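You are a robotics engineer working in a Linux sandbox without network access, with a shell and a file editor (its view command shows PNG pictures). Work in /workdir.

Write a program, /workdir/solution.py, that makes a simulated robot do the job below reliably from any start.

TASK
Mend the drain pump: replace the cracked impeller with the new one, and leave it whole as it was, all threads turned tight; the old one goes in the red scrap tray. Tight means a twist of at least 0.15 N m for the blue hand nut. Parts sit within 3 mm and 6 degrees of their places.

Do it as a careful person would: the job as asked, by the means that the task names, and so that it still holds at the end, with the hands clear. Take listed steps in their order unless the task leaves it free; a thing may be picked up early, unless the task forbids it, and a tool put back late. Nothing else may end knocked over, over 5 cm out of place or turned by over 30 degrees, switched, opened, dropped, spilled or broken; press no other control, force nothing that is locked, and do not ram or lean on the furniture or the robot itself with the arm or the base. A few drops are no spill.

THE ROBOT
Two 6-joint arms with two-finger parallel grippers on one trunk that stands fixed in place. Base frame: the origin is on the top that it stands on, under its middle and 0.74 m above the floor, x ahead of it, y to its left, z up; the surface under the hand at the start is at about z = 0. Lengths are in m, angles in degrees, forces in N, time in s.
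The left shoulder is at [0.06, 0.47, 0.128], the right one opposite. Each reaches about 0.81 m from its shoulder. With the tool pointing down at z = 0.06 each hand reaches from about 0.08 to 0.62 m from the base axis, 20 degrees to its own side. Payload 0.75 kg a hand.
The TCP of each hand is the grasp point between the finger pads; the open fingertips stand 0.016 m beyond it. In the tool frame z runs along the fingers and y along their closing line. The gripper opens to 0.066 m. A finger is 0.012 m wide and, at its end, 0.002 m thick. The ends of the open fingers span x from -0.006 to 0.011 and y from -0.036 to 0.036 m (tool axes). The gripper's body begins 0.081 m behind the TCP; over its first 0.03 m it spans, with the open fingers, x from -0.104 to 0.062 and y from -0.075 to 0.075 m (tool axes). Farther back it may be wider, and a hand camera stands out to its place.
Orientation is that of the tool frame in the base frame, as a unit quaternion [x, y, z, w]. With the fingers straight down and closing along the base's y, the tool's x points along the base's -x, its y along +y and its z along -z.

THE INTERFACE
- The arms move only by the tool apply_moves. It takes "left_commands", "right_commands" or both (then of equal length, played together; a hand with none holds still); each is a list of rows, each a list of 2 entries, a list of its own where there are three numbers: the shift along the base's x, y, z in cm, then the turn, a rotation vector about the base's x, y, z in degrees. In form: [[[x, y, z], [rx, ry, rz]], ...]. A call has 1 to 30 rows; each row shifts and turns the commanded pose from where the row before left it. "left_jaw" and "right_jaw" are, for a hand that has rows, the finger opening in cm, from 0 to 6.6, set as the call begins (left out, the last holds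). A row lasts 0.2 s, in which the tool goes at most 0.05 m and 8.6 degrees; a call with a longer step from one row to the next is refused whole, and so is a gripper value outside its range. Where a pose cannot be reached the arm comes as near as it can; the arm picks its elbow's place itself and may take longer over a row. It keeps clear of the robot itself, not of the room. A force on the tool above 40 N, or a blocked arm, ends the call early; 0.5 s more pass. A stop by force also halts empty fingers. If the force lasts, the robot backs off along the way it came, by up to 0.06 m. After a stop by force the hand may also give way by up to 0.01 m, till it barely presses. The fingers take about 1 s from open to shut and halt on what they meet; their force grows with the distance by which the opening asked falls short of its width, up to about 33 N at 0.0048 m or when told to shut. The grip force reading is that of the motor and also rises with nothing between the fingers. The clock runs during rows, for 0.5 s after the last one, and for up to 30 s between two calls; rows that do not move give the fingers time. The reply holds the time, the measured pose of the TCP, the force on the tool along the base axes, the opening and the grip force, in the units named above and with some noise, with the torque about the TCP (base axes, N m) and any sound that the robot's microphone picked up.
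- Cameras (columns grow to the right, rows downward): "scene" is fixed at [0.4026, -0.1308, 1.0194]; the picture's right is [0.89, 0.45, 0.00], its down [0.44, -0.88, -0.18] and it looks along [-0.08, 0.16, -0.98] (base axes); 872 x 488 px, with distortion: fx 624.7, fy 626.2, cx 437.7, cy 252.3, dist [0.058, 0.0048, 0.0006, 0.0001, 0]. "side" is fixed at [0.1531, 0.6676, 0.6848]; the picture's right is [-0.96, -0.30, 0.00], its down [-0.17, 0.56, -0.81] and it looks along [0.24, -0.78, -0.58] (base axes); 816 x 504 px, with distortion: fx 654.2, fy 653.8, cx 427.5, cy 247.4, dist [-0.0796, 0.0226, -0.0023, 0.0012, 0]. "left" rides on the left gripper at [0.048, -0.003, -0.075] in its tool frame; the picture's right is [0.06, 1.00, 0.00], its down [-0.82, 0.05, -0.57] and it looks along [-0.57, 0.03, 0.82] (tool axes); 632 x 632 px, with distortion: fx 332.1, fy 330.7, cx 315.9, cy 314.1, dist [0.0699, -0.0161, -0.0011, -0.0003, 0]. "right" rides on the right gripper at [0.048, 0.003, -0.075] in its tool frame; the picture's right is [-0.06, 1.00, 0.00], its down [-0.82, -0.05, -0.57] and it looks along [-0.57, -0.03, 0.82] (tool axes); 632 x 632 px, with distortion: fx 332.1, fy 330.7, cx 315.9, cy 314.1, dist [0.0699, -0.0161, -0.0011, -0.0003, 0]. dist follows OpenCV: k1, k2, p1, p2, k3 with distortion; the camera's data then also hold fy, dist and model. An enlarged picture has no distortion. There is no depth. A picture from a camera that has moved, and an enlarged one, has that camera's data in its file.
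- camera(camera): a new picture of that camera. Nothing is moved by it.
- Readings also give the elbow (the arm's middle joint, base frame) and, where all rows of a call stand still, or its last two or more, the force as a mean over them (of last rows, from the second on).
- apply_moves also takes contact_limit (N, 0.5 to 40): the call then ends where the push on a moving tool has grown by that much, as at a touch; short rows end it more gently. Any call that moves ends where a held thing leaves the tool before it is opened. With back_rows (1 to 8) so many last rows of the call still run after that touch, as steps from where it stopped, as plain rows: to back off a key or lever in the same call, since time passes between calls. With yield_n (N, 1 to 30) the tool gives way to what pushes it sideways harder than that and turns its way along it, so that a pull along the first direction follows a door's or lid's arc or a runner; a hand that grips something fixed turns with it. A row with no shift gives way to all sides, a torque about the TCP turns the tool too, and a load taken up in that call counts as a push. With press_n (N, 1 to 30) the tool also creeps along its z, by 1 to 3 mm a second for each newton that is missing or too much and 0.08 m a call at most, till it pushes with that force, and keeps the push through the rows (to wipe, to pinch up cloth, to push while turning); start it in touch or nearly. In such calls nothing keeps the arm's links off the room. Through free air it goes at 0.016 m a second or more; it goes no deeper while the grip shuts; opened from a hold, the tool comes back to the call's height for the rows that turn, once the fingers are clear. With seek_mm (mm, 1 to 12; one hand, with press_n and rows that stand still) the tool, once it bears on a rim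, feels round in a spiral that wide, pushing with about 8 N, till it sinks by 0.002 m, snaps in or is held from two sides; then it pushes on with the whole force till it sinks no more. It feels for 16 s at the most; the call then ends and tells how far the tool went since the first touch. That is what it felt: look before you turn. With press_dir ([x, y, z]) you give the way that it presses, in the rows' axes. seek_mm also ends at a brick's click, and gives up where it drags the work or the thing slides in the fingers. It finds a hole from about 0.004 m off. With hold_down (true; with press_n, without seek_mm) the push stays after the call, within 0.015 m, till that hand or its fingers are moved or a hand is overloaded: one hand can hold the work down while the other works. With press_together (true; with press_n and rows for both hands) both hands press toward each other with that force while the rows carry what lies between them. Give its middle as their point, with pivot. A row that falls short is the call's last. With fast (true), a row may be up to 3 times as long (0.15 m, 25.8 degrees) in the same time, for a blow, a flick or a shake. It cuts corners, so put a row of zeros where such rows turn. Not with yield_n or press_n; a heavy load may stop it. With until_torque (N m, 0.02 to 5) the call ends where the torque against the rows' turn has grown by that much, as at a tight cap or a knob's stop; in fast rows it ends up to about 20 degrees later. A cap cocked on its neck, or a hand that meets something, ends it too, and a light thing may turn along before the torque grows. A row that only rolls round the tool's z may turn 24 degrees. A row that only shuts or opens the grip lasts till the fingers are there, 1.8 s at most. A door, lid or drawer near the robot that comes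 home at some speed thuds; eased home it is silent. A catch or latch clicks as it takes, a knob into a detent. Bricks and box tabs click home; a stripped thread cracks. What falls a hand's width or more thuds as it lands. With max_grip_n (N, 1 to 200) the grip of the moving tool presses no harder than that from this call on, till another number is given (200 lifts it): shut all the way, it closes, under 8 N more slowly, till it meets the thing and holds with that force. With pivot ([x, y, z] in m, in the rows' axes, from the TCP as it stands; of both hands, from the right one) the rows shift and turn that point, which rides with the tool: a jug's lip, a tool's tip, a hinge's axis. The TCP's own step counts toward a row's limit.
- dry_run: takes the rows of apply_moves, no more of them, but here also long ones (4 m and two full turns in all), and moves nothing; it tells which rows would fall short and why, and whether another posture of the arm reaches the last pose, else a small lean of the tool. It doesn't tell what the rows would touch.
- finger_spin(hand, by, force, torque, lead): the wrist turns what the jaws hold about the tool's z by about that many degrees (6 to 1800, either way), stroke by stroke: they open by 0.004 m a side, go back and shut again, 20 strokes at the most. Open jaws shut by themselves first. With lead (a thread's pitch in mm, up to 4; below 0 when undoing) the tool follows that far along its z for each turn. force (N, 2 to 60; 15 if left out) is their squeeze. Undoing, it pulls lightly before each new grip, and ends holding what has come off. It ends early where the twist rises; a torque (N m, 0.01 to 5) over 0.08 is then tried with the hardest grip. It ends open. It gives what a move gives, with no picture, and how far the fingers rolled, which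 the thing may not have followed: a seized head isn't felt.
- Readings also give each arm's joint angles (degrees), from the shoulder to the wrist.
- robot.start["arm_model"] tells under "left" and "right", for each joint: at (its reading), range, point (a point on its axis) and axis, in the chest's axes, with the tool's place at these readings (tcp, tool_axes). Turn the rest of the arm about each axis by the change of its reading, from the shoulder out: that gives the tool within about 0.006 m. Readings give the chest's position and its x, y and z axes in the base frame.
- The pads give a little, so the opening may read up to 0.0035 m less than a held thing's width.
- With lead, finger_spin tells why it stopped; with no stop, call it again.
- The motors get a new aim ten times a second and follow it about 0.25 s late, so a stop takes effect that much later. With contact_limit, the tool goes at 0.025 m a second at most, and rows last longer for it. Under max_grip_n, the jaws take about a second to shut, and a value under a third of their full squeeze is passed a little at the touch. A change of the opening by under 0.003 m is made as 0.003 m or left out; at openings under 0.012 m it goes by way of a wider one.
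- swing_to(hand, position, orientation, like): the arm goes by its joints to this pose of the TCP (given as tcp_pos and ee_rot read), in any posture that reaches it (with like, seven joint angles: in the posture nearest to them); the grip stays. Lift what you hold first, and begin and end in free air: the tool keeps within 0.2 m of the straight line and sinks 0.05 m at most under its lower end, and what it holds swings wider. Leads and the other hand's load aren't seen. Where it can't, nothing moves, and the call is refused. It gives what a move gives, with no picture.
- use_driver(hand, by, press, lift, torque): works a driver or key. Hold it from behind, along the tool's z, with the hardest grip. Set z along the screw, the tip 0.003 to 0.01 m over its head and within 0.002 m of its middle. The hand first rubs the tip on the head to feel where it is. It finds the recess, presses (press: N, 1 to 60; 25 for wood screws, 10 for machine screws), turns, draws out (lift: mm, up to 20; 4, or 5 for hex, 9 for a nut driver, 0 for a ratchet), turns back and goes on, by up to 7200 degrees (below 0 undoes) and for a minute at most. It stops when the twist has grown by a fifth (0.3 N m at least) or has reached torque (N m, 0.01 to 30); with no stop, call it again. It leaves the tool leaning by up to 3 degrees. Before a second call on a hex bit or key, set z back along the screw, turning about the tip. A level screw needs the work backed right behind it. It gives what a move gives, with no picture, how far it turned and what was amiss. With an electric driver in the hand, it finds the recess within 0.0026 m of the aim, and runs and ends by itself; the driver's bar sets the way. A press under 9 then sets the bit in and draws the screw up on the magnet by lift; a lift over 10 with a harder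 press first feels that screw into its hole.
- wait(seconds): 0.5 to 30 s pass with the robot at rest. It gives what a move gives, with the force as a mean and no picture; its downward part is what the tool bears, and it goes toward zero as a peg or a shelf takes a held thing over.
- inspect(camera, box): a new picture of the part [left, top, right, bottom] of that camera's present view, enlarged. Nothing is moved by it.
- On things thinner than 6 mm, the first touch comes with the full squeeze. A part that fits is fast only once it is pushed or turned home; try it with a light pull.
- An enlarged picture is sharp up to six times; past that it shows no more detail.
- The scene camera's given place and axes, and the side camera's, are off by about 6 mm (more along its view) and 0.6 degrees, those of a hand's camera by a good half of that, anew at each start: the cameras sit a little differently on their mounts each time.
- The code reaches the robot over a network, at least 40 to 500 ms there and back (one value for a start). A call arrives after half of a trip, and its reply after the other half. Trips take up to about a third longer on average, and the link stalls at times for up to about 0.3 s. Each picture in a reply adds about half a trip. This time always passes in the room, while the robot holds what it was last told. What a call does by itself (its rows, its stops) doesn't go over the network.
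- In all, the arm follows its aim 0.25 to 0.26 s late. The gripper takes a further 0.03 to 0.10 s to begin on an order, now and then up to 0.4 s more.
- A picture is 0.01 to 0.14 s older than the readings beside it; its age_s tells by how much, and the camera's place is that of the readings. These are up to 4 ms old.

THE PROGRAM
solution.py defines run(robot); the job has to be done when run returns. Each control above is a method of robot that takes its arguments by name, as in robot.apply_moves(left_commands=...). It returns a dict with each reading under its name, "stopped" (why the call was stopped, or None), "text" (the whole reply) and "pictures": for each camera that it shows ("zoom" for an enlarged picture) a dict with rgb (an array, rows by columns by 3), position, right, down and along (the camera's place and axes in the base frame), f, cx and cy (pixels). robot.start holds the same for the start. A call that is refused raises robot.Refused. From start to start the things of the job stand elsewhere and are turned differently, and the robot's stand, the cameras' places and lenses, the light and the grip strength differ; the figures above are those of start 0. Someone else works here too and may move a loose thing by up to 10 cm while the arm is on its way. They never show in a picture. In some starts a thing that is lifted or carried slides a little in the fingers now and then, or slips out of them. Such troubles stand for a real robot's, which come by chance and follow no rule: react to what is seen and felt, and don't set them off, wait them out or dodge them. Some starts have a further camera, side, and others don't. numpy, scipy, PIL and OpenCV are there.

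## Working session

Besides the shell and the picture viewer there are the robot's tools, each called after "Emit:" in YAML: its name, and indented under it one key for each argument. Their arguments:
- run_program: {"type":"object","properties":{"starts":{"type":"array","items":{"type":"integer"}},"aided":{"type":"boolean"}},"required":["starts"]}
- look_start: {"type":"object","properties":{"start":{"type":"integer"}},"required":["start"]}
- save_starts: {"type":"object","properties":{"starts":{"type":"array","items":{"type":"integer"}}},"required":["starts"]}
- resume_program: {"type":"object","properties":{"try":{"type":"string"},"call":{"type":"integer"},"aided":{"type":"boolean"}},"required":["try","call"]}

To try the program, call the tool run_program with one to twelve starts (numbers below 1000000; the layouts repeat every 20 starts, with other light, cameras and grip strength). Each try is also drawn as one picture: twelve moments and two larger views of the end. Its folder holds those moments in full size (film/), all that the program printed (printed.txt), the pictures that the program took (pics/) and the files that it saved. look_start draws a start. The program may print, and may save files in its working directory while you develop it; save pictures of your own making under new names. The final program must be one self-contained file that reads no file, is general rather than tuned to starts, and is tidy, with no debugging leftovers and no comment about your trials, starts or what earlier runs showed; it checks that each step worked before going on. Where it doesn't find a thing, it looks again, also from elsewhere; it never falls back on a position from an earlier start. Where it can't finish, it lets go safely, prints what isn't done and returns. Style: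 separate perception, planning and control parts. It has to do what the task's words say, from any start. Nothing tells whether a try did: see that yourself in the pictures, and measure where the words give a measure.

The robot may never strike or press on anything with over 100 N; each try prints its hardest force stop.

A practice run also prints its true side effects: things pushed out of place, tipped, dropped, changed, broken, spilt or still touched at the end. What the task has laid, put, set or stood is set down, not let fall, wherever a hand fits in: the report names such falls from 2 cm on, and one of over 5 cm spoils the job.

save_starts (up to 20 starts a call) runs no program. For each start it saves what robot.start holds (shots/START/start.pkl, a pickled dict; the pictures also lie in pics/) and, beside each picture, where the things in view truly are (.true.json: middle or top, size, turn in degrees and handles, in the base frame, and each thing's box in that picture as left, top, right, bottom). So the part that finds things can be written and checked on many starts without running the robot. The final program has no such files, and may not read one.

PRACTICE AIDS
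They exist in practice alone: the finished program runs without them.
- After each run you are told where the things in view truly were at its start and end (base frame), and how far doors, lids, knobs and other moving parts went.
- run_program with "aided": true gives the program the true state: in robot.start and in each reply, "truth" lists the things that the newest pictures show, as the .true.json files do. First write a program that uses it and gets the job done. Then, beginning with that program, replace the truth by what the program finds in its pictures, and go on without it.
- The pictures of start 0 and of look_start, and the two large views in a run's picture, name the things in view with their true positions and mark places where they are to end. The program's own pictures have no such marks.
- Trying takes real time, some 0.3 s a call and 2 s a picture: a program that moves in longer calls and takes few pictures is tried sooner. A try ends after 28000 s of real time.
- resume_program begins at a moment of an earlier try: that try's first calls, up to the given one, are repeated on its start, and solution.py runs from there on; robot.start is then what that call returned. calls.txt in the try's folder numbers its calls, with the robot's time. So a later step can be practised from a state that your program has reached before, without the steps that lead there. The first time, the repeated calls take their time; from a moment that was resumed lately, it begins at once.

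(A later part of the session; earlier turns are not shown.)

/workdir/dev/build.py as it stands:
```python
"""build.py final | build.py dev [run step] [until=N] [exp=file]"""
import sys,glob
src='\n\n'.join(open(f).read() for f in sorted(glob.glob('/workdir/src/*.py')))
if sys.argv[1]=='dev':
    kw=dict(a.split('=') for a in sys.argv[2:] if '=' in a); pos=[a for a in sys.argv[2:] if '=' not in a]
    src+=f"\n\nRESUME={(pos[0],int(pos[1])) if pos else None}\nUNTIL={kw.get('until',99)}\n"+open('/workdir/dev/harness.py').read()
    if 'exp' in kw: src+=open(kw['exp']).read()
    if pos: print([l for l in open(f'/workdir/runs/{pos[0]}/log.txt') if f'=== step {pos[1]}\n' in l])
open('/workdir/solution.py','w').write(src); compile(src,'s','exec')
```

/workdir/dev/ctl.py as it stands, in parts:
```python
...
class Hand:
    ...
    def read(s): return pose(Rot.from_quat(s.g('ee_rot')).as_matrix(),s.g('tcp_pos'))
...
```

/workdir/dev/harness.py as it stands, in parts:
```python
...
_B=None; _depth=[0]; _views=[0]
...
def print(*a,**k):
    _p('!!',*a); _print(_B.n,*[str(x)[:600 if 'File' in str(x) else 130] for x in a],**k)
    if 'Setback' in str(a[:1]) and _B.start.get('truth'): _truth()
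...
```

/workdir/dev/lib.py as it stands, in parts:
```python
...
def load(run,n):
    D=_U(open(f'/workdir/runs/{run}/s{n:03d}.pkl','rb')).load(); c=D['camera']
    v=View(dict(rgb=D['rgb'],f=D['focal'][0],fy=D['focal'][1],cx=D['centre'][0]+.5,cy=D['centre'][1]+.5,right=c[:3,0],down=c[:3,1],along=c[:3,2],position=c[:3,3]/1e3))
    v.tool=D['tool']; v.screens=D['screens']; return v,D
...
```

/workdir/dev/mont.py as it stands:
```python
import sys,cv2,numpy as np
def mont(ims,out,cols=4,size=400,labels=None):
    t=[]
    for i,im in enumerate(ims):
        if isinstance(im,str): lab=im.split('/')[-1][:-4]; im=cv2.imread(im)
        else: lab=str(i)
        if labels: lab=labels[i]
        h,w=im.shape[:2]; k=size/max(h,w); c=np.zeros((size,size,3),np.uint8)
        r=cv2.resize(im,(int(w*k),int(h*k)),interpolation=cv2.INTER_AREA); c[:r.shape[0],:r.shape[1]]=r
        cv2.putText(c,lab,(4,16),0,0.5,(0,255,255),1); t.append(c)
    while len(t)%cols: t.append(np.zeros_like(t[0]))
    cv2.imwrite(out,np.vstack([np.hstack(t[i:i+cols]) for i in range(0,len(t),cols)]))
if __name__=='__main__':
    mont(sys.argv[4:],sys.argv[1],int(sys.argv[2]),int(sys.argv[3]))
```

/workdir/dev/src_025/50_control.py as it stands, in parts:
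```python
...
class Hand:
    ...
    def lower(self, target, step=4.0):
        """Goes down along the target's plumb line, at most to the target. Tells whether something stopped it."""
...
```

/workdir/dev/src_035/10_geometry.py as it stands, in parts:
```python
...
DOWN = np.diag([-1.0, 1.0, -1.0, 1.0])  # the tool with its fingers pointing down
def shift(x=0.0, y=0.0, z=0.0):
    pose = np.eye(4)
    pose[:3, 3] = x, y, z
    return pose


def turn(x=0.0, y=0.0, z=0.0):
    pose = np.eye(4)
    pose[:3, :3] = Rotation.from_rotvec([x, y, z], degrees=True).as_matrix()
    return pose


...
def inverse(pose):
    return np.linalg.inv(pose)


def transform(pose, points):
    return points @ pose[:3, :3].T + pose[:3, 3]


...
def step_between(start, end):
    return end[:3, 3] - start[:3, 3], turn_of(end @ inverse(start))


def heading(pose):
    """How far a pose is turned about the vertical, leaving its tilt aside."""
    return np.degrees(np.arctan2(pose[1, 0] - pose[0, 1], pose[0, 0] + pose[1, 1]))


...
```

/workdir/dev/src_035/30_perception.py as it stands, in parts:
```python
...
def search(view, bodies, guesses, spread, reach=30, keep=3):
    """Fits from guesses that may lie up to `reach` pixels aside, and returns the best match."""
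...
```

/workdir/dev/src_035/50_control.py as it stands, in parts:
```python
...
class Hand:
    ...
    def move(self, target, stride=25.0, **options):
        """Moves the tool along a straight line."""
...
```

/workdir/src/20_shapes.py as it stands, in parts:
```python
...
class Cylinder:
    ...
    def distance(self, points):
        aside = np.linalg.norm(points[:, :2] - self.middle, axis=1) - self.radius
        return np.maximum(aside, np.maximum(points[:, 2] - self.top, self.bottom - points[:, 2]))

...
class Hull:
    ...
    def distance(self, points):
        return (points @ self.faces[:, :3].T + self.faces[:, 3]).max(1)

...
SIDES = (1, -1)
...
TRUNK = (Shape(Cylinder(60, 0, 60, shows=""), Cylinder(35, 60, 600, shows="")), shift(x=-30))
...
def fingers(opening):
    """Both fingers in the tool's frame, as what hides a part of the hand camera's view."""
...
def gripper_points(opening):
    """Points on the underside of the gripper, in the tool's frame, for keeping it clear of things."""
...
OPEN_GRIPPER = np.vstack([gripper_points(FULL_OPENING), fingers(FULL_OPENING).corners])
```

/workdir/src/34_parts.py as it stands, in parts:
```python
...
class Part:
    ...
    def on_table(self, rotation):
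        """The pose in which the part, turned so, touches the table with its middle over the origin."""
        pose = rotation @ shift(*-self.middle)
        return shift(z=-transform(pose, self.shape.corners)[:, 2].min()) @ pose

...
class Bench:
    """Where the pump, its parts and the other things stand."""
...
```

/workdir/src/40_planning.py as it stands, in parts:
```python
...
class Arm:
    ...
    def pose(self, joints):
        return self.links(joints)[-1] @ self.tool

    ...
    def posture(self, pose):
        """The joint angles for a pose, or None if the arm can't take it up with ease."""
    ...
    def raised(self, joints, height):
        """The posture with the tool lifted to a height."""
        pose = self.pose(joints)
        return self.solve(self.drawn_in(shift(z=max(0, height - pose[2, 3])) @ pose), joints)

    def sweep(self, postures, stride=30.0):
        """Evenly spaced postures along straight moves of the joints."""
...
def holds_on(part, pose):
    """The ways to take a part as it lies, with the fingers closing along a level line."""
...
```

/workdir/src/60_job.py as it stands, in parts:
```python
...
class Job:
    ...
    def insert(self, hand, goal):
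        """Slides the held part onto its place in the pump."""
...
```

View /workdir/v/m.png

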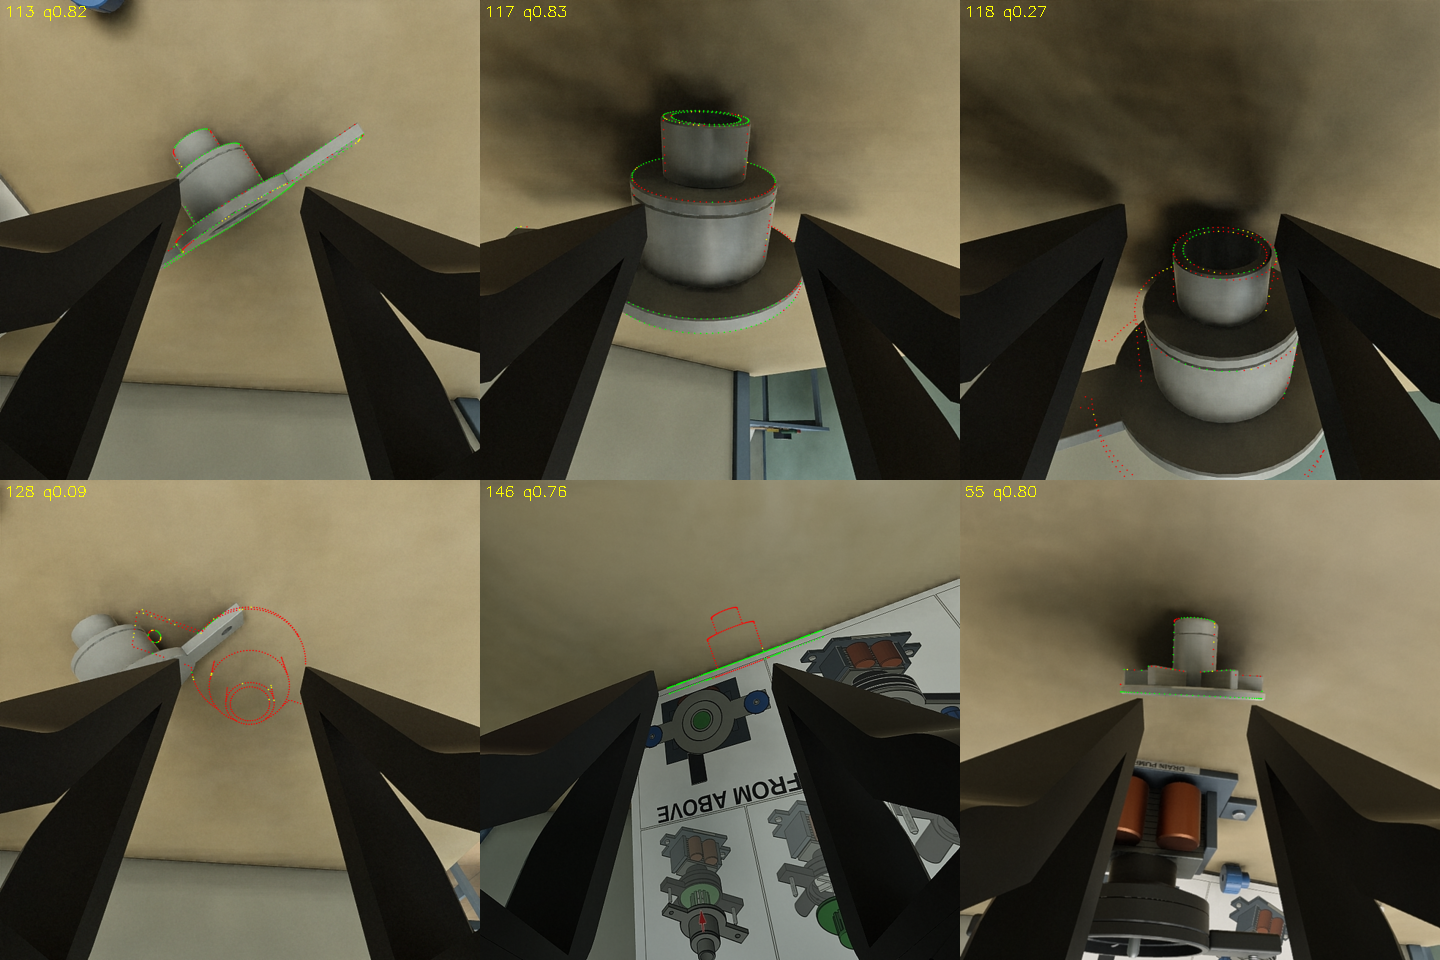

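```bash
cd /workdir && cat src/20_shapes.py src/30_perception.py src/32_finding.py
```

```text
# ======================================================================================
# Shapes of the pump, its parts and the gripper
# ======================================================================================

NO_EDGES = np.zeros((0, 6))  # an edge sample is a point followed by the edge's direction there


def ring(radius, z, x=0.0, y=0.0):
    angles = np.linspace(0, 2 * np.pi, int(16 + 3 * radius), endpoint=False)
    cos, sin, zero = np.cos(angles), np.sin(angles), 0 * angles
    return np.c_[x + radius * cos, y + radius * sin, z + zero, -sin, cos, zero]


def line(start, end, spacing=2.5):
    start, run = np.array(start, float), np.subtract(end, start)
    count = max(2, int(np.linalg.norm(run) / spacing))
    shares = (np.arange(count)[:, None] + 0.5) / count
    return np.c_[start + shares * run, np.tile(unit(run), (count, 1))]


def moved_edges(pose, edges):
    return np.c_[transform(pose, edges[:, :3]), edges[:, 3:] @ pose[:3, :3].T]


class Cylinder:
    """An upright cylinder or tube; `shows` names those of its edges that show in pictures."""

    def __init__(self, radius, bottom, top, x=0.0, y=0.0, bore=0.0, shows="top bottom side"):
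        self.radius, self.bottom, self.top, self.bore = radius, bottom, top, bore
        self.middle, self.shows = np.array([x, y], float), shows.split()
        self.rings = {"top": ring(radius, top, x, y), "bottom": ring(radius, bottom, x, y),
                      "bore": ring(bore, top, x, y)}
        self.edges = np.vstack([NO_EDGES] + [self.rings.get(name, NO_EDGES) for name in self.shows])
        self.corners = np.vstack([self.rings["top"], self.rings["bottom"]])[::3, :3]

    def silhouette(self, eye):
        """The edges that depend on where the eye is."""
        offset = eye[:2] - self.middle
        distance, edges = np.linalg.norm(offset), [NO_EDGES]
        if "outline" in self.shows:
            facing = (self.rings["top"][:, :2] - self.middle) @ offset > self.radius ** 2
            farther, nearer = ("bottom", "top") if eye[2] > self.bottom else ("top", "bottom")
            edges += [self.rings[farther][facing], self.rings[nearer][~facing]]
        if "side" in self.shows and distance > 1.1 * self.radius:
            angles = np.arctan2(offset[1], offset[0]) + np.array([-1, 1]) * np.arccos(self.radius / distance)
            feet = self.middle + self.radius * np.c_[np.cos(angles), np.sin(angles)]
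            edges += [line((*foot, self.bottom), (*foot, self.top)) for foot in feet]
        return np.vstack(edges)

    def distance(self, points):
        aside = np.linalg.norm(points[:, :2] - self.middle, axis=1) - self.radius
        return np.maximum(aside, np.maximum(points[:, 2] - self.top, self.bottom - points[:, 2]))

    def covers(self, points):
        radius = np.linalg.norm(points[:, :2] - self.middle, axis=1)
        in_wall = (radius < self.radius - 0.3) & ((radius > self.bore + 0.3) | (self.bore == 0))
        return in_wall & (points[:, 2] > self.bottom - 0.1) & (points[:, 2] < self.top + 0.1)

    def hides(self, eye, points, growth):
        rays, offset = points - eye + 1e-9, eye[:2] - self.middle
        square, mixed = (rays[:, :2] ** 2).sum(1), rays[:, :2] @ offset

        def crossings(radius):
            root = np.sqrt(np.maximum(mixed ** 2 - square * (offset @ offset - radius ** 2), 0))
            return (-mixed - root) / square, (-mixed + root) / square

        levels = (np.array([[self.bottom - growth], [self.top + growth]]) - eye[2]) / rays[:, 2]
        enter, leave = crossings(self.radius + growth)
        enter, leave = np.maximum(enter, levels.min(0)).clip(0), np.minimum(leave, levels.max(0)).clip(None, 1)
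        if not self.bore:
            return enter < leave
        into_bore, out_of_bore = crossings(self.bore - growth)
        return (enter < leave) & ((into_bore > enter) | (out_of_bore < leave))


class Hull:
    """A convex solid, given by its corners."""

    def __init__(self, corners, edges=NO_EDGES):
        self.corners, self.edges = np.array(corners, float), edges
        self.faces = np.unique(ConvexHull(self.corners).equations.round(6), axis=0)

    def silhouette(self, eye):
        return NO_EDGES

    def distance(self, points):
        return (points @ self.faces[:, :3].T + self.faces[:, 3]).max(1)

    def covers(self, points):
        slack = np.where(np.abs(self.faces[:, 2]) > 0.9, 0.1, -0.3)
        return (points @ self.faces[:, :3].T + self.faces[:, 3] < slack).all(1)

    def hides(self, eye, points, growth):
        rates = (points - eye) @ self.faces[:, :3].T + 1e-9
        shares = (growth - self.faces[:, :3] @ eye - self.faces[:, 3]) / rates
        return np.where(rates < 0, shares, 0).max(1) < np.where(rates > 0, shares, 1).min(1).clip(None, 1)


def box(xs, ys, zs, shows="top bottom", angle=0.0):
    corners = [(xs[0], ys[0]), (xs[1], ys[0]), (xs[1], ys[1]), (xs[0], ys[1])]
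    levels = [{"bottom": zs[0], "top": zs[1]}[name] for name in shows.split()]
    edges = [line((*corners[k - 1], z), (*corners[k], z)) for k in range(4) for z in levels]
    pose = turn(z=angle)
    return Hull(transform(pose, np.array(list(product(xs, ys, zs)), float)),
                moved_edges(pose, np.vstack([NO_EDGES] + edges)))


class Shape:
    """A rigid body made of solids, with further edges (`marks`) on its surface."""

    def __init__(self, *solids, marks=NO_EDGES):
        self.solids = solids
        edges = np.vstack([NO_EDGES] + [solid.edges for solid in solids])
        for solid in solids:
            edges = edges[~solid.covers(edges[:, :3])]
        self.edges = np.vstack([edges, marks])
        self.corners = np.vstack([marks[:, :3]] + [solid.corners for solid in solids])

    def outline(self, eye):
        return np.vstack([self.edges] + [solid.silhouette(eye) for solid in self.solids])

    def distance(self, points):
        return min(solid.distance(points).min() for solid in self.solids)

    def hides(self, eye, points, growth):
        hidden = np.zeros(len(points), bool)
        for solid in self.solids:
            hidden |= solid.hides(eye, points, growth)
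        return hidden


# The pump's frame lies on the table under the shaft, with the studs along y and the outlet along x.
# A part's frame lies in the middle of its underside.
STUD_Y = 66.0
SIDES = (1, -1)
PUMP = Shape(
    Cylinder(40, 88, 94, bore=36.5, shows="top bore side"),
    Cylinder(40, 72, 88, bore=31, shows="bottom bore side"),
    Cylinder(39, 72, 78, shows=""),
    Cylinder(3, 78, 97.1, shows="side"),
    Cylinder(1.85, 97.1, 98.3, shows="top"),
    box((-40, 40), (-50, 50), (0, 5.5)),
    box((-11.6, 11.6), (-72.2, 72.2), (0, 5)),
    box((-21, 24), (-41, 41), (5, 52), shows=""),
    box((39, 72), (-23, -6), (72, 90), shows=""),
    *[solid for side in SIDES for solid in (
        box((-12, 12), (38.5 * side, 79 * side), (86.1, 92.7)),
        Cylinder(3, 92.7, 117.1, y=STUD_Y * side, shows="side"),
        Cylinder(1.95, 117.1, 118.3, y=STUD_Y * side, shows="top"),
        Cylinder(4.5, 5, 8.8, y=62 * side, shows="top"),
        Cylinder(11.5, 5, 46, x=-28, y=16 * side, shows="top"))])
COVER = Shape(
    Cylinder(40, 0, 6),
    box((-12, 12), (-79, 79), (0, 6)),
    Cylinder(24.3, 6, 36.3, shows="top side"),
    Cylinder(13.35, 36.3, 54.3, bore=10.85, shows="top bore side"),
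    marks=np.vstack([ring(4.05, 6, y=STUD_Y * side) for side in SIDES]))
SIEVE = Shape(
    Cylinder(35.4, 0, 4.3, shows="outline"),
    Cylinder(16, 4.3, 26, shows=""),
    Cylinder(16.5, 26, 29.7, shows="top"))
IMPELLER = Shape(
    Cylinder(26.6, 0, 2.7, bore=4.6, shows="outline"),
    Cylinder(7.5, 2.7, 26.5, shows="top side"),
    *[box((7, 25.8), (-1.33, 1.33), (2.7, 8.3), shows="top", angle=angle) for angle in range(30, 360, 60)],
    marks=ring(3.3, 1.3))
NUT = Shape(
    Cylinder(7.5, 0, 10.6, shows="bottom side"),
    Cylinder(13.93, 10.6, 25.7, shows="top bottom side"),
    marks=ring(3.24, 26.2))
IMPELLER_SEAT, SIEVE_SEAT, COVER_SEAT = shift(z=78), shift(z=88), shift(z=94)
NUT_SEATS = [shift(y=STUD_Y * side, z=100) for side in SIDES]
CLOSED_PUMP = [(PUMP, np.eye(4)), (COVER, COVER_SEAT), *[(NUT, seat) for seat in NUT_SEATS]]
TRAY = Shape(*[wall for side in SIDES for wall in (
    box((65 * side, 70 * side), (-60, 60), (0, 35)), box((-70, 70), (55 * side, 60 * side), (0, 35)))])
TRAY_FLOOR = 3.0
TRUNK = (Shape(Cylinder(60, 0, 60, shows=""), Cylinder(35, 60, 600, shows="")), shift(x=-30))
PEDESTAL = Shape(Cylinder(108, 0, 12, shows=""), Cylinder(65, 12, 260, shows=""))
FULL_OPENING = 66.0


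def easel(width):
    """The leaflet's stand, with its front edge along y."""
    profile = [(-8, 0), (200, 0), (200, 275), (85, 275)]
    return Shape(Hull([(x, side * width / 2, z) for x, z in profile for side in SIDES]))


def fingers(opening):
    """Both fingers in the tool's frame, as what hides a part of the hand camera's view."""
    blade = [(8.7, 0, 15.6), (8.7, 2, 15.6), (-1.1, 0, 15.6), (-1.1, 2, 15.6),
             (20, 5.5, -40), (20, 26, -40), (-28, 7.5, -58), (-28, 30, -58), (20, 7.5, -58)]
    root = [(x, y, z) for x, z in ((20, -40), (27, -46), (30, -54), (27, -64), (-20, -64), (-20, -50))
            for y in (7, 40)]
    return Shape(*[Hull([(x, side * (opening / 2 + y), z) for x, y, z in corners])
                   for side in SIDES for corners in (blade, root)])


def finger_edges(opening):
    """Those edges of the fingers that stand out against the table."""
    edges = [((8.7, -0.06, 15.6), (-1.1, -0.06, 15.6)), ((-1.1, -0.06, 15.6), (-16.3, 4.17, -25.7)),
             ((8.7, 1.92, 15.6), (15.9, 17.85, -20.7))]
    return Shape(marks=np.vstack([
        line(*[(x, side * (opening / 2 + y), z) for x, y, z in ends], spacing=1)[1:-1]
        for side in SIDES for ends in edges]))


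def gripper_points(opening):
    """Points on the underside of the gripper, in the tool's frame, for keeping it clear of things."""
    on_fingers, backs, fronts, widths = [], (-8, -17, -28), (11, 19, 30), (11, 19, 40)
    for z in np.linspace(-4, -46, 6):
        back, front, width = [np.interp(-z, (4, 22, 46), sizes) for sizes in (backs, fronts, widths)]
        on_fingers += [(x, side * (opening / 2 + y), z)
                       for side, x, y in product(SIDES, np.linspace(back, front, 5), np.linspace(0, width, 4))]
    on_camera = product(np.linspace(35, 65, 4), np.linspace(-15, 15, 4), (-60, -70))
    on_body = product(np.linspace(-104, 62, 22), np.linspace(-75, 75, 20), (-81,))
    return np.array([*on_fingers, *on_camera, *on_body], float)


OPEN_GRIPPER = np.vstack([gripper_points(FULL_OPENING), fingers(FULL_OPENING).corners])
# ======================================================================================
# Perception: fitting shapes to the edges in a picture
# ======================================================================================

BEIGE = (0.09, -0.22, 5.0)  # the table's usual tints


class View:
    """An undistorted picture, with the pose of its camera and the bodies (`screens`) known to stand in it."""

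    def __init__(self, picture):
        self.rgb = np.asarray(picture["rgb"], np.float32)
        self.size = np.array(self.rgb.shape[1::-1])
        self.focal = np.array([picture["f"], picture.get("fy", picture["f"])], float)
        self.centre = np.array([picture["cx"], picture["cy"]]) - 0.5
        self.camera = from_axes([picture["right"], picture["down"], picture["along"]],
                                1000 * np.array(picture["position"]))
        self.tones = cv2.GaussianBlur(24 * np.sqrt(self.rgb + 8), (0, 0), 0.8)
        self.screens, self.gate = [], np.ones(self.rgb.shape[:2], np.float32)

    @cached_property
    def tints(self):
        """How much redder, bluer and lighter than the table each pixel is, as logarithms."""
        logs = np.log(cv2.GaussianBlur(self.rgb, (0, 0), 1) + 4)
        tints = np.dstack([logs[..., 0] - logs[..., 1], logs[..., 2] - logs[..., 1], logs.mean(2)])
        table = tints[(np.abs(tints - BEIGE) < (0.22, 0.2, 1.2)).all(2) & (tints[..., 1] < tints[..., 0] - 0.15)]
        return np.moveaxis(tints - np.median(np.vstack([table[::7], BEIGE]), 0), 2, 0)

    def mask(self, colour):
        return colour(*self.tints).astype(np.float32)

    def only(self, colour):
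        """The same view, in which only those edges count that touch this colour."""
        view = copy(self)
        view.gate = cv2.dilate(self.mask(colour), np.ones((7, 7)))
        view.tints = self.tints
        return view

    def behind(self, *bodies):
        """The same view, with further bodies standing in it."""
        view = copy(self)
        view.screens = [*self.screens, *bodies]
        return view

    def pixels(self, points):
        local = transform(inverse(self.camera), points)
        return local[:, :2] / np.maximum(local[:, 2:], 0.1) * self.focal + self.centre

    def project(self, edges):
        """Where edge samples lie in the picture, and the normals across them."""
        pixels = self.pixels(edges[:, :3])
        along = unit(self.pixels(edges[:, :3] + 0.1 * edges[:, 3:]) - pixels)
        return pixels, np.c_[-along[:, 1], along[:, 0]]

    def contains(self, pixels, border=3):
        return ((pixels > border) & (pixels < self.size - 1 - border)).all(-1)

    def nearest_edges(self, pixels, normals, reach):
        """For each pixel the offset along its normal to the likeliest edge, and that edge's weight."""
        offsets = np.arange(-reach - 2, reach + 2.1, 0.5)
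        profiles = 0
        for aside in (-1.5, 1.5, 0):
            middles = pixels + aside * np.c_[normals[:, 1], -normals[:, 0]]
            spots = (middles[:, None] + offsets[:, None] * normals[:, None]).astype(np.float32)
            profiles += cv2.remap(self.tones, spots, None, cv2.INTER_CUBIC, borderMode=cv2.BORDER_REPLICATE) / 3
        slopes = np.linalg.norm(profiles[:, 2:] - profiles[:, :-2], axis=2)
        before, here, after, offsets = slopes[:, :-2], slopes[:, 1:-1], slopes[:, 2:], offsets[2:-2]
        allowed = cv2.remap(self.gate, spots, None, cv2.INTER_NEAREST)[:, 2:-2]
        peaks = allowed * (here > before) * (here >= after) * (here > 3)
        scores = peaks * np.sqrt(np.minimum(here, 40)) * np.exp(-0.5 * (offsets / (0.6 * reach)) ** 2)
        best = np.arange(len(pixels)), scores.argmax(1)
        refinement = 0.25 * (before - after)[best] / np.minimum((before - 2 * here + after)[best], -1e-6)
        found = scores[best] > 0
        return found * (offsets[best[1]] + refinement), found * np.minimum(here[best] / 15, 1)

    def edge_directions(self):
        """At half size: the doubled angle of each pixel's gradient, as a vector that fades where it is faint."""
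        small = cv2.resize(self.tones, None, fx=0.5, fy=0.5, interpolation=cv2.INTER_AREA)
        small = cv2.GaussianBlur(small, (0, 0), 1.2)
        across, down = cv2.Sobel(small, -1, 1, 0) / 8, cv2.Sobel(small, -1, 0, 1) / 8
        xx, xy, yy = (across * across).sum(2), (across * down).sum(2), (down * down).sum(2)
        return np.stack([xx - yy, 2 * xy]) / (xx + yy + 30) * cv2.resize(self.gate, xx.shape[::-1])


@dataclass
class Match:
    """A fitted pose, with the share of the shape's visible edge samples that lie on edges of the picture."""
    pose: np.ndarray
    quality: float
    samples: int

    @property
    def support(self):
        """How much of the picture speaks for the match; this compares matches that show different edges."""
        return (self.quality - 0.45) * self.samples


NO_MATCH = Match(np.eye(4), 0.0, 0)
CLOSE = (8, 5, 3, 2, 2)  # how many pixels aside a fit looks in each of its rounds, when the guess is a good one


def best(*matches):
    return max(matches, key=lambda match: match.quality)


def best_supported(*matches):
    return max(matches, key=lambda match: match.support)


def visible_edges(view, bodies, pose):
    """The edge samples of `bodies` (shapes and their poses within `pose`) that nothing hides."""
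    eye = view.camera[:3, 3]
    edges = np.vstack([moved_edges(place, shape.outline(transform(inverse(pose @ place), eye)))
                       for shape, place in bodies])
    points = transform(pose, edges[:, :3])
    seen = ((points - eye) @ view.camera[:3, 2] > 20) & view.contains(view.pixels(points))
    screens = [(shape, pose @ place, -0.1) for shape, place in bodies] + [(*body, 0.6) for body in view.screens]
    for shape, place, growth in screens:
        into_shape = inverse(place)
        seen[seen] = ~shape.hides(transform(into_shape, eye), transform(into_shape, points[seen]), growth)
    return edges[seen]


def fit(view, bodies, guess, spread, reaches=(12, 8, 5, 3, 2, 2)):
    """Slides the bodies' edges onto those in the picture.

    `spread` tells how far the guess may be off: three shifts and three turns, along the base's axes.
    """
    pose, stiffness = guess, np.diag(1 / np.square(spread, dtype=float))
    for reach in reaches:
        edges = visible_edges(view, bodies, pose)
        if len(edges) < 20:
            return Match(guess, 0.0, 0)
        pixels, normals = view.project(moved_edges(pose, edges))
        offsets, weights = view.nearest_edges(pixels, normals, reach)
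        targets = pixels + offsets[:, None] * normals
        for _ in range(4):
            points = transform(pose, edges[:, :3])
            pixels, depths = view.pixels(points), transform(inverse(view.camera), points)[:, 2:]
            misses = ((targets - pixels) * normals).sum(1)
            by_shift = np.c_[normals * view.focal, ((view.centre - pixels) * normals).sum(1)] / depths
            by_shift = by_shift @ view.camera[:3, :3].T
            slopes = np.c_[by_shift, np.radians(np.cross(points - pose[:3, 3], by_shift))]
            trust = weights / (1 + (misses / (0.2 * reach)) ** 2) ** 2
            step = np.linalg.solve(slopes.T @ (trust[:, None] * slopes) + stiffness,
                                   slopes.T @ (trust * misses) - stiffness @ np.hstack(step_between(guess, pose)))
            pose = stepped(pose, step[:3], step[3:])
    return Match(pose, float(np.mean(weights * (np.abs(misses) < 1.2))), len(edges))


def polish(view, bodies, match, spread):
    """Fits anew from poses round a match while that improves it, since a fit may catch on neighbouring edges."""
    ray = unit(match.pose[:3, 3] - view.camera[:3, 3])
    nudges = [(ray * depth, np.zeros(3)) for depth in (-5, -2.5, 2.5, 5)]
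    nudges += [(np.zeros(3), axis * angle) for axis, limit in zip(np.eye(3), spread[3:])
               for angle in (-6, -2.5, 2.5, 6) if abs(angle) <= 1.5 * limit]
    for _ in range(4):
        if not 0.2 < match.quality < 0.88:
            break
        better = best(*[fit(view, bodies, stepped(match.pose, *nudge), spread, CLOSE) for nudge in nudges])
        if better.quality < match.quality + 0.015:
            break
        match = better
    return match


def search(view, bodies, guesses, spread, reach=30, keep=3):
    """Fits from guesses that may lie up to `reach` pixels aside, and returns the best match."""
    span = reach // 2
    directions = np.pad(view.edge_directions(), ((0, 0), (span, span), (span, span)))
    windows = np.lib.stride_tricks.sliding_window_view(directions, (2 * span + 1, 2 * span + 1), (1, 2))
    starts = []
    for guess in guesses:
        edges = moved_edges(guess, visible_edges(view, bodies, guess))
        edges = edges[::1 + len(edges) // 300]
        if len(edges) < 20:
            continue
        pixels, normals = view.project(edges)
        columns, rows = np.round(pixels / 2).astype(int).T
        doubled = np.array([normals[:, 0] ** 2 - normals[:, 1] ** 2, 2 * normals.prod(1)], np.float32)
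        scores = np.einsum("an,anij->ij", doubled, windows[:, rows, columns]) / len(edges)
        aside = 2 * (np.array(np.unravel_index(scores.argmax(), scores.shape))[::-1] - span)
        depth = transform(inverse(view.camera), edges[:, :3])[:, 2].mean()
        starts.append((scores.max(), shift(*view.camera[:3, :2] @ (aside / view.focal * depth)) @ guess))
    starts.sort(key=lambda start: -start[0])
    matches = [fit(view, bodies, start, spread) for _, start in starts[:keep]]
    return polish(view, bodies, best(Match(guesses[0], 0.0, 0), *matches), spread)


def alone(shape):
    return [(shape, np.eye(4))]
# ======================================================================================
# Perception: finding things by their colour
# ======================================================================================

GRID_STEP = 2.0
GRID = np.moveaxis(np.mgrid[-60:760:GRID_STEP, -600:600:GRID_STEP, 0:1][..., 0], 0, -1)  # points on the table


def is_anything(red, blue, light):
    return light > -np.inf


def is_table(red, blue, light):
    return (np.abs(blue - red) < 0.15) & (np.abs(red) < 0.1) & (light > -0.7)


def is_blue(red, blue, light):
    return (blue - red > 0.5) & (blue > 0.25) & (light > -1.3)


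def is_green(red, blue, light):
    return (red < -0.25) & (blue < 0.15) & (light > -1.5)


def is_red(red, blue, light):
    return (red > 0.25) & (blue > 0) & (light > -1.8)


def is_brown(red, blue, light):
    return (red > 0.07) & (blue < 0.03) & (light > -2)


def is_grey(red, blue, light):
    return (blue - red > 0.15) & (blue - red < 0.5) & (light > -0.5)


def is_white(red, blue, light):
    return (blue - red > 0.12) & (blue - red < 0.5) & (light > -0.05)


def from_above(view, colour, height=0.0):
    """Where a colour shows on a level plane, as a map on the GRID."""
    pixels = view.pixels((GRID + (0, 0, height)).reshape(-1, 3)).reshape(*GRID.shape[:2], 2)
    return cv2.remap(view.mask(colour), pixels.astype(np.float32), None, cv2.INTER_LINEAR)


def bare_table(views):
    """Where the table is bare; each place is judged by the first of the views that takes it in."""
    bare = np.zeros(GRID.shape[:2], np.float32)
    for view in reversed(views):
        bare = np.where(from_above(view, is_anything) > 0.99, from_above(view, is_table), bare)
    return bare


def mean_within(plan, radius, inner=0.0):
    """The mean of a map over a disc, or over a ring, round each of its cells."""
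    offsets = GRID_STEP * np.arange(-int(radius / GRID_STEP), int(radius / GRID_STEP) + 1)
    distances = np.hypot(*np.meshgrid(offsets, offsets))
    kernel = ((distances <= radius) & (distances >= inner)).astype(np.float32)
    return cv2.filter2D(plan, -1, kernel / kernel.sum(), borderType=cv2.BORDER_CONSTANT)


def patches(view, colour, radius, height, count=6):
    """The places of round patches of a colour on a level plane, the clearest first."""
    plan = from_above(view, colour, height)
    scores, places = mean_within(plan, radius) - mean_within(plan, radius + 14, radius + 4), []
    while len(places) < count and scores.max() > 0.25:
        place = GRID[np.unravel_index(scores.argmax(), scores.shape)]
        places.append(shift(*place))
        scores[np.linalg.norm(GRID - place, axis=2) < 1.5 * radius] = 0
    return places


def find_pump(view):
    """The closed pump's pose, from a grey patch as large as its cover, or None."""
    for place in patches(view, is_grey, 38, 108, count=4):
        guesses = [place @ turn(z=angle) for angle in range(0, 360, 10)]
        match = search(view, CLOSED_PUMP, guesses, (10, 10, 3, 0.3, 0.3, 6), reach=12, keep=5)
        if match.quality > 0.66:
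            return levelled(match.pose)
    return None


def find_tray(view):
    """The tray's pose, from the largest red patch, or None."""
    plan = (from_above(view, is_red, 28) > 0.5).astype(np.uint8)
    outlines = cv2.findContours(plan, cv2.RETR_EXTERNAL, cv2.CHAIN_APPROX_SIMPLE)[0]
    outline = max(outlines, key=cv2.contourArea, default=None)
    if outline is None or cv2.contourArea(outline) * GRID_STEP ** 2 < 8000:
        return None
    (column, row), (width, height), angle = cv2.minAreaRect(outline)
    return shift(*GRID[round(row), round(column)]) @ turn(z=90 * (width > height) - angle)


def find_leaflet(view):
    """The leaflet as a body, from the nearest long line at which the table gives way to paper, or None."""
    paper, table = from_above(view, is_white) > 0.5, from_above(view, is_table) > 0.5
    front = paper & ~np.roll(paper, 2, 0) & np.roll(table, 6, 0) & (GRID[..., 0] > 300)
    lines = cv2.HoughLinesP(front.astype(np.uint8), 1, np.pi / 360, 60, minLineLength=100, maxLineGap=30)
    if lines is None:
        return None
    ends = [GRID[[line[1], line[3]], [line[0], line[2]]] for line in lines.reshape(-1, 4)]
    start, end = min(ends, key=lambda pair: pair[:, 0].mean() - 0.3 * np.ptp(pair[:, 1]))
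    angle = wrap(np.degrees(np.arctan2(*(end - start)[1::-1])) + 90, 180)
    return easel(np.linalg.norm(end - start) + 50), shift(*(start + end) / 2) @ turn(z=angle)
```

```bash
cd /workdir && python3 - <<'E'
import glob,re
n=0
for r in sorted(glob.glob('runs/0[23]*_*')):
    try: L=open(r+'/log.txt').read().splitlines()
    except: continue
    if not any('=== step 10' in l or 'FAILED' in l for l in L) or not any('=== step 0' in l for l in L): continue
    n+=1; part=''
    for i,l in enumerate(L):
        m=re.search(r'> (pick_up) (.*)',l)
        if m: part=m[2]
        if 'Setback' in l and ('left the tool' in l or "isn't in the hand" in l):
            t=[x for x in L[i:i+3] if 'TRUTH' in x]; odd=re.findall(r"\('([^']*)', (\[[^\]]*\]), [-\d.]+, ([1-9]\d+)\)",t[0]) if t else '?'
            prev=[x for x in L[max(0,i-12):i] if '> ' in x][-1:]
            print(r[5:],l.split()[0],part,'|',prev[0].split('>')[1].strip()[:14] if prev else '',odd,'FAILED' if any('FAILED' in x for x in L) else '')
print(n)
E
```

```text
027_start42 169  | set_down right [] 
027_start42 241  |  [('hand nut', '[266, -107, 13]', '90')] 
027_start47 41  | set_down left  [] 
027_start52 429  | insert left w= [] FAILED
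027_start58 204  | set_down left  [] FAILED
031_start82 130 hand nut | unscrew left w [] FAILED
031_start88 190 hand nut | set_down left  [('hand nut', '[288, 169, 13]', '90'), ('hand nut', '[228, 328, 14]', '78')] FAILED
031_start94 551 cover | pick_up cover [] 
034_start102 207 hand nut | set_down right ? 
034_start107 421 cover | pick_up cover ? 
037_start73 497 cover | pick_up cover [('hand nut', '[458, -263, 13]', '90')] 
90
```

```bash
cd /workdir && cat > dev/e_trunk.py <<'E'

def experiment(job):
    rng=np.random.default_rng(0); out=[]
    for h in job.hands:
        h.move(h.resting_pose)
    for h,s in zip(job.hands,SIDES):
        while sum(o[0]==h.side for o in out)<150:
            lean,way=rng.uniform(0,55),rng.uniform(0,360)
            T=shift(rng.uniform(30,230),s*rng.uniform(-200,160),rng.choice([20,65,110]))@turn(*lean*turn(z=way)[:3,0])@turn(z=rng.uniform(-120,120))@DOWN
            j=h.arm.posture(T); P=transform(T,OPEN_GRIPPER)
            if j is None or TRUNK[0].distance(transform(inverse(TRUNK[1]),P))<6: continue
            path=[h.arm.pose(q) for q in h.arm.sweep([h.joints,h.arm.raised(j,200),j],stride=60)][-28:]
            rows,a=[],h.aim
            for p in path:
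                m,r=step_between(a,p); rows.append([(m/10).round(2).tolist(),r.round(2).tolist()]); a=p
            try: t=_B.dry_run(**{f'{h.side}_commands':rows})['text']
            except _B.Refused as e: t='REFUSED '+str(e)
            out.append((h.side,T,transform(T,h.arm.wrist),h.arm.shoulder,TRUNK[0].distance(transform(inverse(TRUNK[1]),P)),t))
    _pk.dump(out,open('trunk.pkl','wb'))
E
python3 dev/build.py dev exp=dev/e_trunk.py
```

```text
(no output)
```

Emit:
run_program:
  starts: [84]

```text
start 84: the program ran to its end; ended at 51 s after 304 calls; force stops 0; side effects: none; picture: runs/038_start84/film.png
truly, at the start (base frame, m): new impeller middle [0.406, -0.033, 0.014], turned -80.0 degrees; fluff sieve middle [0.33, 0.05, 0.103], turned -90.0 degrees; pump cover middle [0.33, 0.05, 0.121], turned -90.0 degrees; blue hand nut middle [0.33, 0.116, 0.113], turned -90.0 degrees; blue hand nut middle [0.33, -0.016, 0.113], turned -90.0 degrees; red scrap tray top [0.261, -0.156, 0.003], turned 116.0 degrees; red scrap tray middle [0.261, -0.156, 0.018], turned 116.0 degrees; leaflet middle [0.604, 0.085, 0.133], turned -87.0 degrees
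truly, at the end (base frame, m): new impeller middle [0.406, -0.033, 0.014], turned -80.0 degrees; fluff sieve middle [0.33, 0.05, 0.103], turned -90.0 degrees; pump cover middle [0.33, 0.05, 0.121], turned -90.0 degrees; blue hand nut middle [0.33, 0.116, 0.113], turned -90.0 degrees; blue hand nut middle [0.33, -0.016, 0.113], turned -90.0 degrees; red scrap tray top [0.261, -0.156, 0.003], turned 116.0 degrees; red scrap tray middle [0.261, -0.156, 0.018], turned 116.0 degrees
```

```bash
cd /workdir && python3 - <<'E'
import pickle,numpy as np,re,collections
O=pickle.load(open('runs/038_start84/trunk.pkl','rb'))
print(collections.Counter(re.sub(r'[-\d.]+','#',o[-1])[:150] for o in O).most_common(6))
R=[]
for side,T,w,s,g,t in O:
    c=np.array([-30,0.]); d=w[:2]-s[:2]; k=np.clip((c-s[:2])@d/(d@d),0,1); dist=np.linalg.norm(s[:2]+k*d-c)
    R.append((dist,g,'short' in t and 'no row' not in t.lower(),w[2],k))
R=np.array(R,float)
for lo in range(0,200,10):
    m=(R[:,0]>=lo)&(R[:,0]<lo+10); print(lo,m.sum(),int(R[m,2].sum()),np.round(np.sort(R[m&(R[:,2]>0),1])).astype(int)[-6:])
E
```

```text
[('every row is in reach', 289), ('left hand would fall short: row # (row #: joint # at its end (# is at the shoulder); short by # m and # degrees; another posture of the arm reaches th', 2), ("left hand would fall short: row # (row #: the arm would meet the robot's body; short by # m and # degrees; no clear posture reaches the last pose from", 2), ('left hand would fall short: row #, #, #, #, #, #, # (row #: joint # at its end (# is at the shoulder); short by # m and # degrees; another posture of ', 1), ('right hand would fall short: row #, #, #, #, #, #, #, # (row #: joint # at its end (# is at the shoulder); short by # m and # degrees; another posture', 1), ('right hand would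 fall short: row #, #, #, #, #, # (row #: joint # at its end (# is at the shoulder); short by # m and # degrees; another posture of th', 1)]
0 0 0 []
10 0 0 []
20 0 0 []
30 2 1 [9]
40 0 0 []
50 3 0 []
60 5 0 []
70 5 0 []
80 4 0 []
90 3 1 [67]
100 4 0 []
110 8 1 [18]
120 11 0 []
130 11 0 []
140 15 0 []
150 12 0 []
160 15 1 [10]
170 10 1 [72]
180 14 0 []
190 18 1 [83]
```

```bash
cd /workdir && python3 - <<'E'
import sys; sys.path.insert(0,'dev')
from lib import *
import re
O=pickle.load(open('runs/038_start84/trunk.pkl','rb'))
for side,T,w,s,g,t in O:
    if 'short' in t:
        c=np.array([-30,0.]); d=w[:2]-s[:2]; k=np.clip((c-s[:2])@d/(d@d),0,1); dist=np.linalg.norm(s[:2]+k*d-c)
        print(side[0],T[:3,3].round(),np.degrees(T[:2,2]).round(),round(heading(T@DOWN)),'w',w.round(),f'd{dist:.0f} g{g:.0f}',re.search(r'\(row.*?degrees',t)[0][:110])
E
grep -n -m3 -B1 -A3 '^ *549\b' runs/037_start84/calls.txt | cut -c1-700
```

```text
l [215.  69.  65.] [ 9. 33.] -61 w [184. -46. 225.] d198 g83 (row 12: joint 5 at its end (1 is at the shoulder); short by 0.025 m and 3.0 degrees
l [  94. -132.   65.] [ 25. -39.] -73 w [  8.   4. 183.] d38 g9 (row 19: the arm would meet the robot's body; short by 0.025 m and 1.0 degrees
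l [127. 124. 110.] [ 17. -39.] 47 w [ 69. 259. 245.] d277 g100 (row 18: joint 6 at its end (1 is at the shoulder); short by 0.012 m and 8.0 degrees
l [224.  42.  20.] [-33.  12.] 82 w [341.   0. 177.] d318 g157 (row 23: joint 5 at its end (1 is at the shoulder); short by 0.024 m and 5.0 degrees
l [59. 70. 20.] [-36.   4.] -17 w [184.  55. 175.] d220 g15 (row 15: the arm would meet the robot's body; short by 0.027 m and 0.0 degrees
r [123. -68.  20.] [  9. -42.] -11 w [ 93.  79. 151.] d118 g18 (row 8: joint 5 at its end (1 is at the shoulder); short by 0.021 m and 3.0 degrees
r [145. 160.  20.] [22. 37.] -58 w [ 69.  30. 151.] d98 g67 (row 20: joint 6 at its end (1 is at the shoulder); short by 0.008 m and 3.0 degrees
r [ 46. -25.  20.] [-43.  -8.] -32 w [197.   4. 147.] d217 g8 (row 19: the arm would meet the robot's body; short by 0.004 m and 0.0 degrees
r [  63. -126.   65.] [-21. -38.] -86 w [135.   7. 196.] d162 g10 (row 22: joint 5 at its end (1 is at the shoulder); short by 0.01 m and 3.0 degrees
r [ 170. -109.   20.] [42. 16.] -39 w [  23. -165.  142.] d173 g72 (row 19: joint 6 at its end (1 is at the shoulder); short by 0.009 m and 6.0 degrees
r [ 130. -114.   20.] [-30. -36.] -8 w [234.  11. 136.] d244 g82 (row 10: joint 5 at its end (1 is at the shoulder); short by 0.025 m and 4.0 degrees
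548-548 684.2 s apply_moves
549:549 685.1 s apply_moves
550-550 685.2 s inspect
551-551 686.1 s apply_moves
552-552 687.0 s apply_moves
```

```bash
cd /workdir && cat > dev/t72.py <<'E'
import sys; sys.path.insert(0,'/workdir/dev')
from lib import *
B=Bench([np.array([60,470,128.]),np.array([60,-470,128.])])
for part in (B.nuts[0],B.cover,B.sieve,B.old_impeller):
    pose=part.on_table(turn(y=part.tilts[1])@turn(z=90*(part.name=='xcover')))
    print(part.name)
    F=fingers(part.opening); 
    def dense(S):
        out=[]
        for h in S.solids:
            c=h.corners; out+=[c[i]+(c[j]-c[i])*s for i in range(len(c)) for j in range(i) for s in np.linspace(0,1,25)]
        return np.array(out)
    P=np.vstack([gripper_points(part.opening),dense(F)])
    for hold in holds_on(part,pose):
        T=pose@hold; d=lambda T:part.shape.distance(transform(inverse(pose)@T,P))
        print(f'  lean{np.degrees(np.arcsin(T[0,2])):4.0f} yaw{heading(T@DOWN):5.0f} tips{transform(T,F.corners)[:,2].min():5.1f} body{transform(T,gripper_points(part.opening))[:,2].min():5.1f} at{d(T):5.1f} along{min(d(T@shift(z=-b)) for b in range(0,50,5)):5.1f} plumb{min(d(shift(z=b)@T) for b in range(0,50,5)):5.1f}') if transform(T,gripper_points(part.opening))[:,2].min()>0 and (part.name!='hand nut' or abs(T[0,2])>0.6) else 0
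E
python3 dev/t72.py
```

```text
hand nut
  lean -55 yaw  180 tips  3.9 body  1.1 at  7.7 along  7.6 plumb  7.6
  lean -50 yaw  180 tips  4.0 body  9.5 at  7.7 along  7.6 plumb  7.6
  lean -45 yaw  180 tips  4.2 body 16.4 at  7.8 along  7.6 plumb  7.6
  lean -40 yaw  180 tips  4.4 body 18.0 at  7.8 along  7.6 plumb  7.6
  lean  40 yaw -180 tips  9.3 body 17.2 at  7.6 along  7.6 plumb  7.6
  lean  45 yaw -180 tips  9.5 body  5.1 at  7.6 along  7.6 plumb  7.6
  lean  55 yaw    0 tips  3.9 body  1.1 at  7.7 along  7.6 plumb  7.6
  lean  50 yaw    0 tips  4.0 body  9.5 at  7.7 along  7.6 plumb  7.6
  lean  45 yaw    0 tips  4.2 body 16.4 at  7.8 along  7.6 plumb  7.6
  lean  40 yaw    0 tips  4.4 body 18.0 at  7.8 along  7.6 plumb  7.6
  lean -40 yaw   -0 tips  9.3 body 17.2 at  7.6 along  7.6 plumb  7.6
  lean -45 yaw   -0 tips  9.5 body  5.1 at  7.6 along  7.6 plumb  7.6
cover
  lean -57 yaw  180 tips  7.0 body  0.9 at  7.2 along  7.2 plumb  0.4
  lean -52 yaw -180 tips  7.0 body  9.2 at  7.5 along  7.5 plumb  0.7
  lean -47 yaw -180 tips  7.2 body 17.6 at  7.9 along  7.9 plumb  0.7
  lean -42 yaw -180 tips  7.4 body 20.4 at  6.3 along  6.3 plumb  0.8
  lean -37 yaw -180 tips  7.7 body 22.0 at  5.3 along  5.3 plumb  0.7
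  lean -32 yaw -180 tips  8.1 body 23.5 at  4.0 along  4.0 plumb  0.7
  lean -27 yaw -180 tips  8.5 body 25.0 at  2.7 along  2.7 plumb  0.7
  lean -22 yaw -180 tips  9.0 body 26.4 at  1.5 along  1.5 plumb  1.0
  lean -22 yaw    0 tips 11.9 body 27.5 at -0.9 along -0.9 plumb -2.1
  lean -27 yaw    0 tips 11.7 body 26.0 at  0.2 along  0.2 plumb -1.8
  lean -32 yaw    0 tips 11.5 body 24.5 at  1.3 along  1.3 plumb -1.6
  lean -37 yaw    0 tips 11.4 body 22.9 at  2.8 along  2.8 plumb -1.3
  lean -42 yaw    0 tips 11.4 body 14.3 at  3.5 along  3.5 plumb -1.1
  lean -47 yaw    0 tips 11.4 body  2.0 at  3.7 along  3.7 plumb -0.8
sieve
  lean -57 yaw -180 tips 10.1 body  4.1 at  8.5 along  8.0 plumb -2.1
  lean -52 yaw -180 tips 10.2 body 12.4 at  6.9 along  6.9 plumb -2.1
  lean -47 yaw -180 tips 10.4 body 20.8 at  5.7 along  5.7 plumb -2.1
  lean -42 yaw -180 tips 10.6 body 23.6 at  3.5 along  3.5 plumb -2.1
  lean -37 yaw -180 tips 10.9 body 25.2 at  1.5 along  1.5 plumb -2.1
  lean -42 yaw    0 tips 14.9 body 17.8 at  2.4 along  2.4 plumb -2.1
  lean -47 yaw    0 tips 14.8 body  5.4 at  5.1 along  5.1 plumb -2.1
cracked impeller
  lean -52 yaw -180 tips  0.6 body  2.8 at  3.3 along  3.3 plumb -1.3
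  lean -47 yaw -180 tips  0.8 body 11.1 at  2.6 along  2.6 plumb -1.2
  lean -42 yaw -180 tips  1.0 body 14.0 at  1.8 along  1.8 plumb -1.2
  lean -37 yaw -180 tips  1.3 body 15.6 at  1.2 along  1.2 plumb -1.2
  lean -17 yaw -180 tips  3.2 body 21.2 at -1.0 along -1.3 plumb -1.2
  lean -27 yaw    0 tips  5.5 body 19.9 at -1.3 along -1.3 plumb -1.3
  lean -42 yaw    0 tips  5.6 body  8.5 at  1.3 along  1.3 plumb -1.3
```

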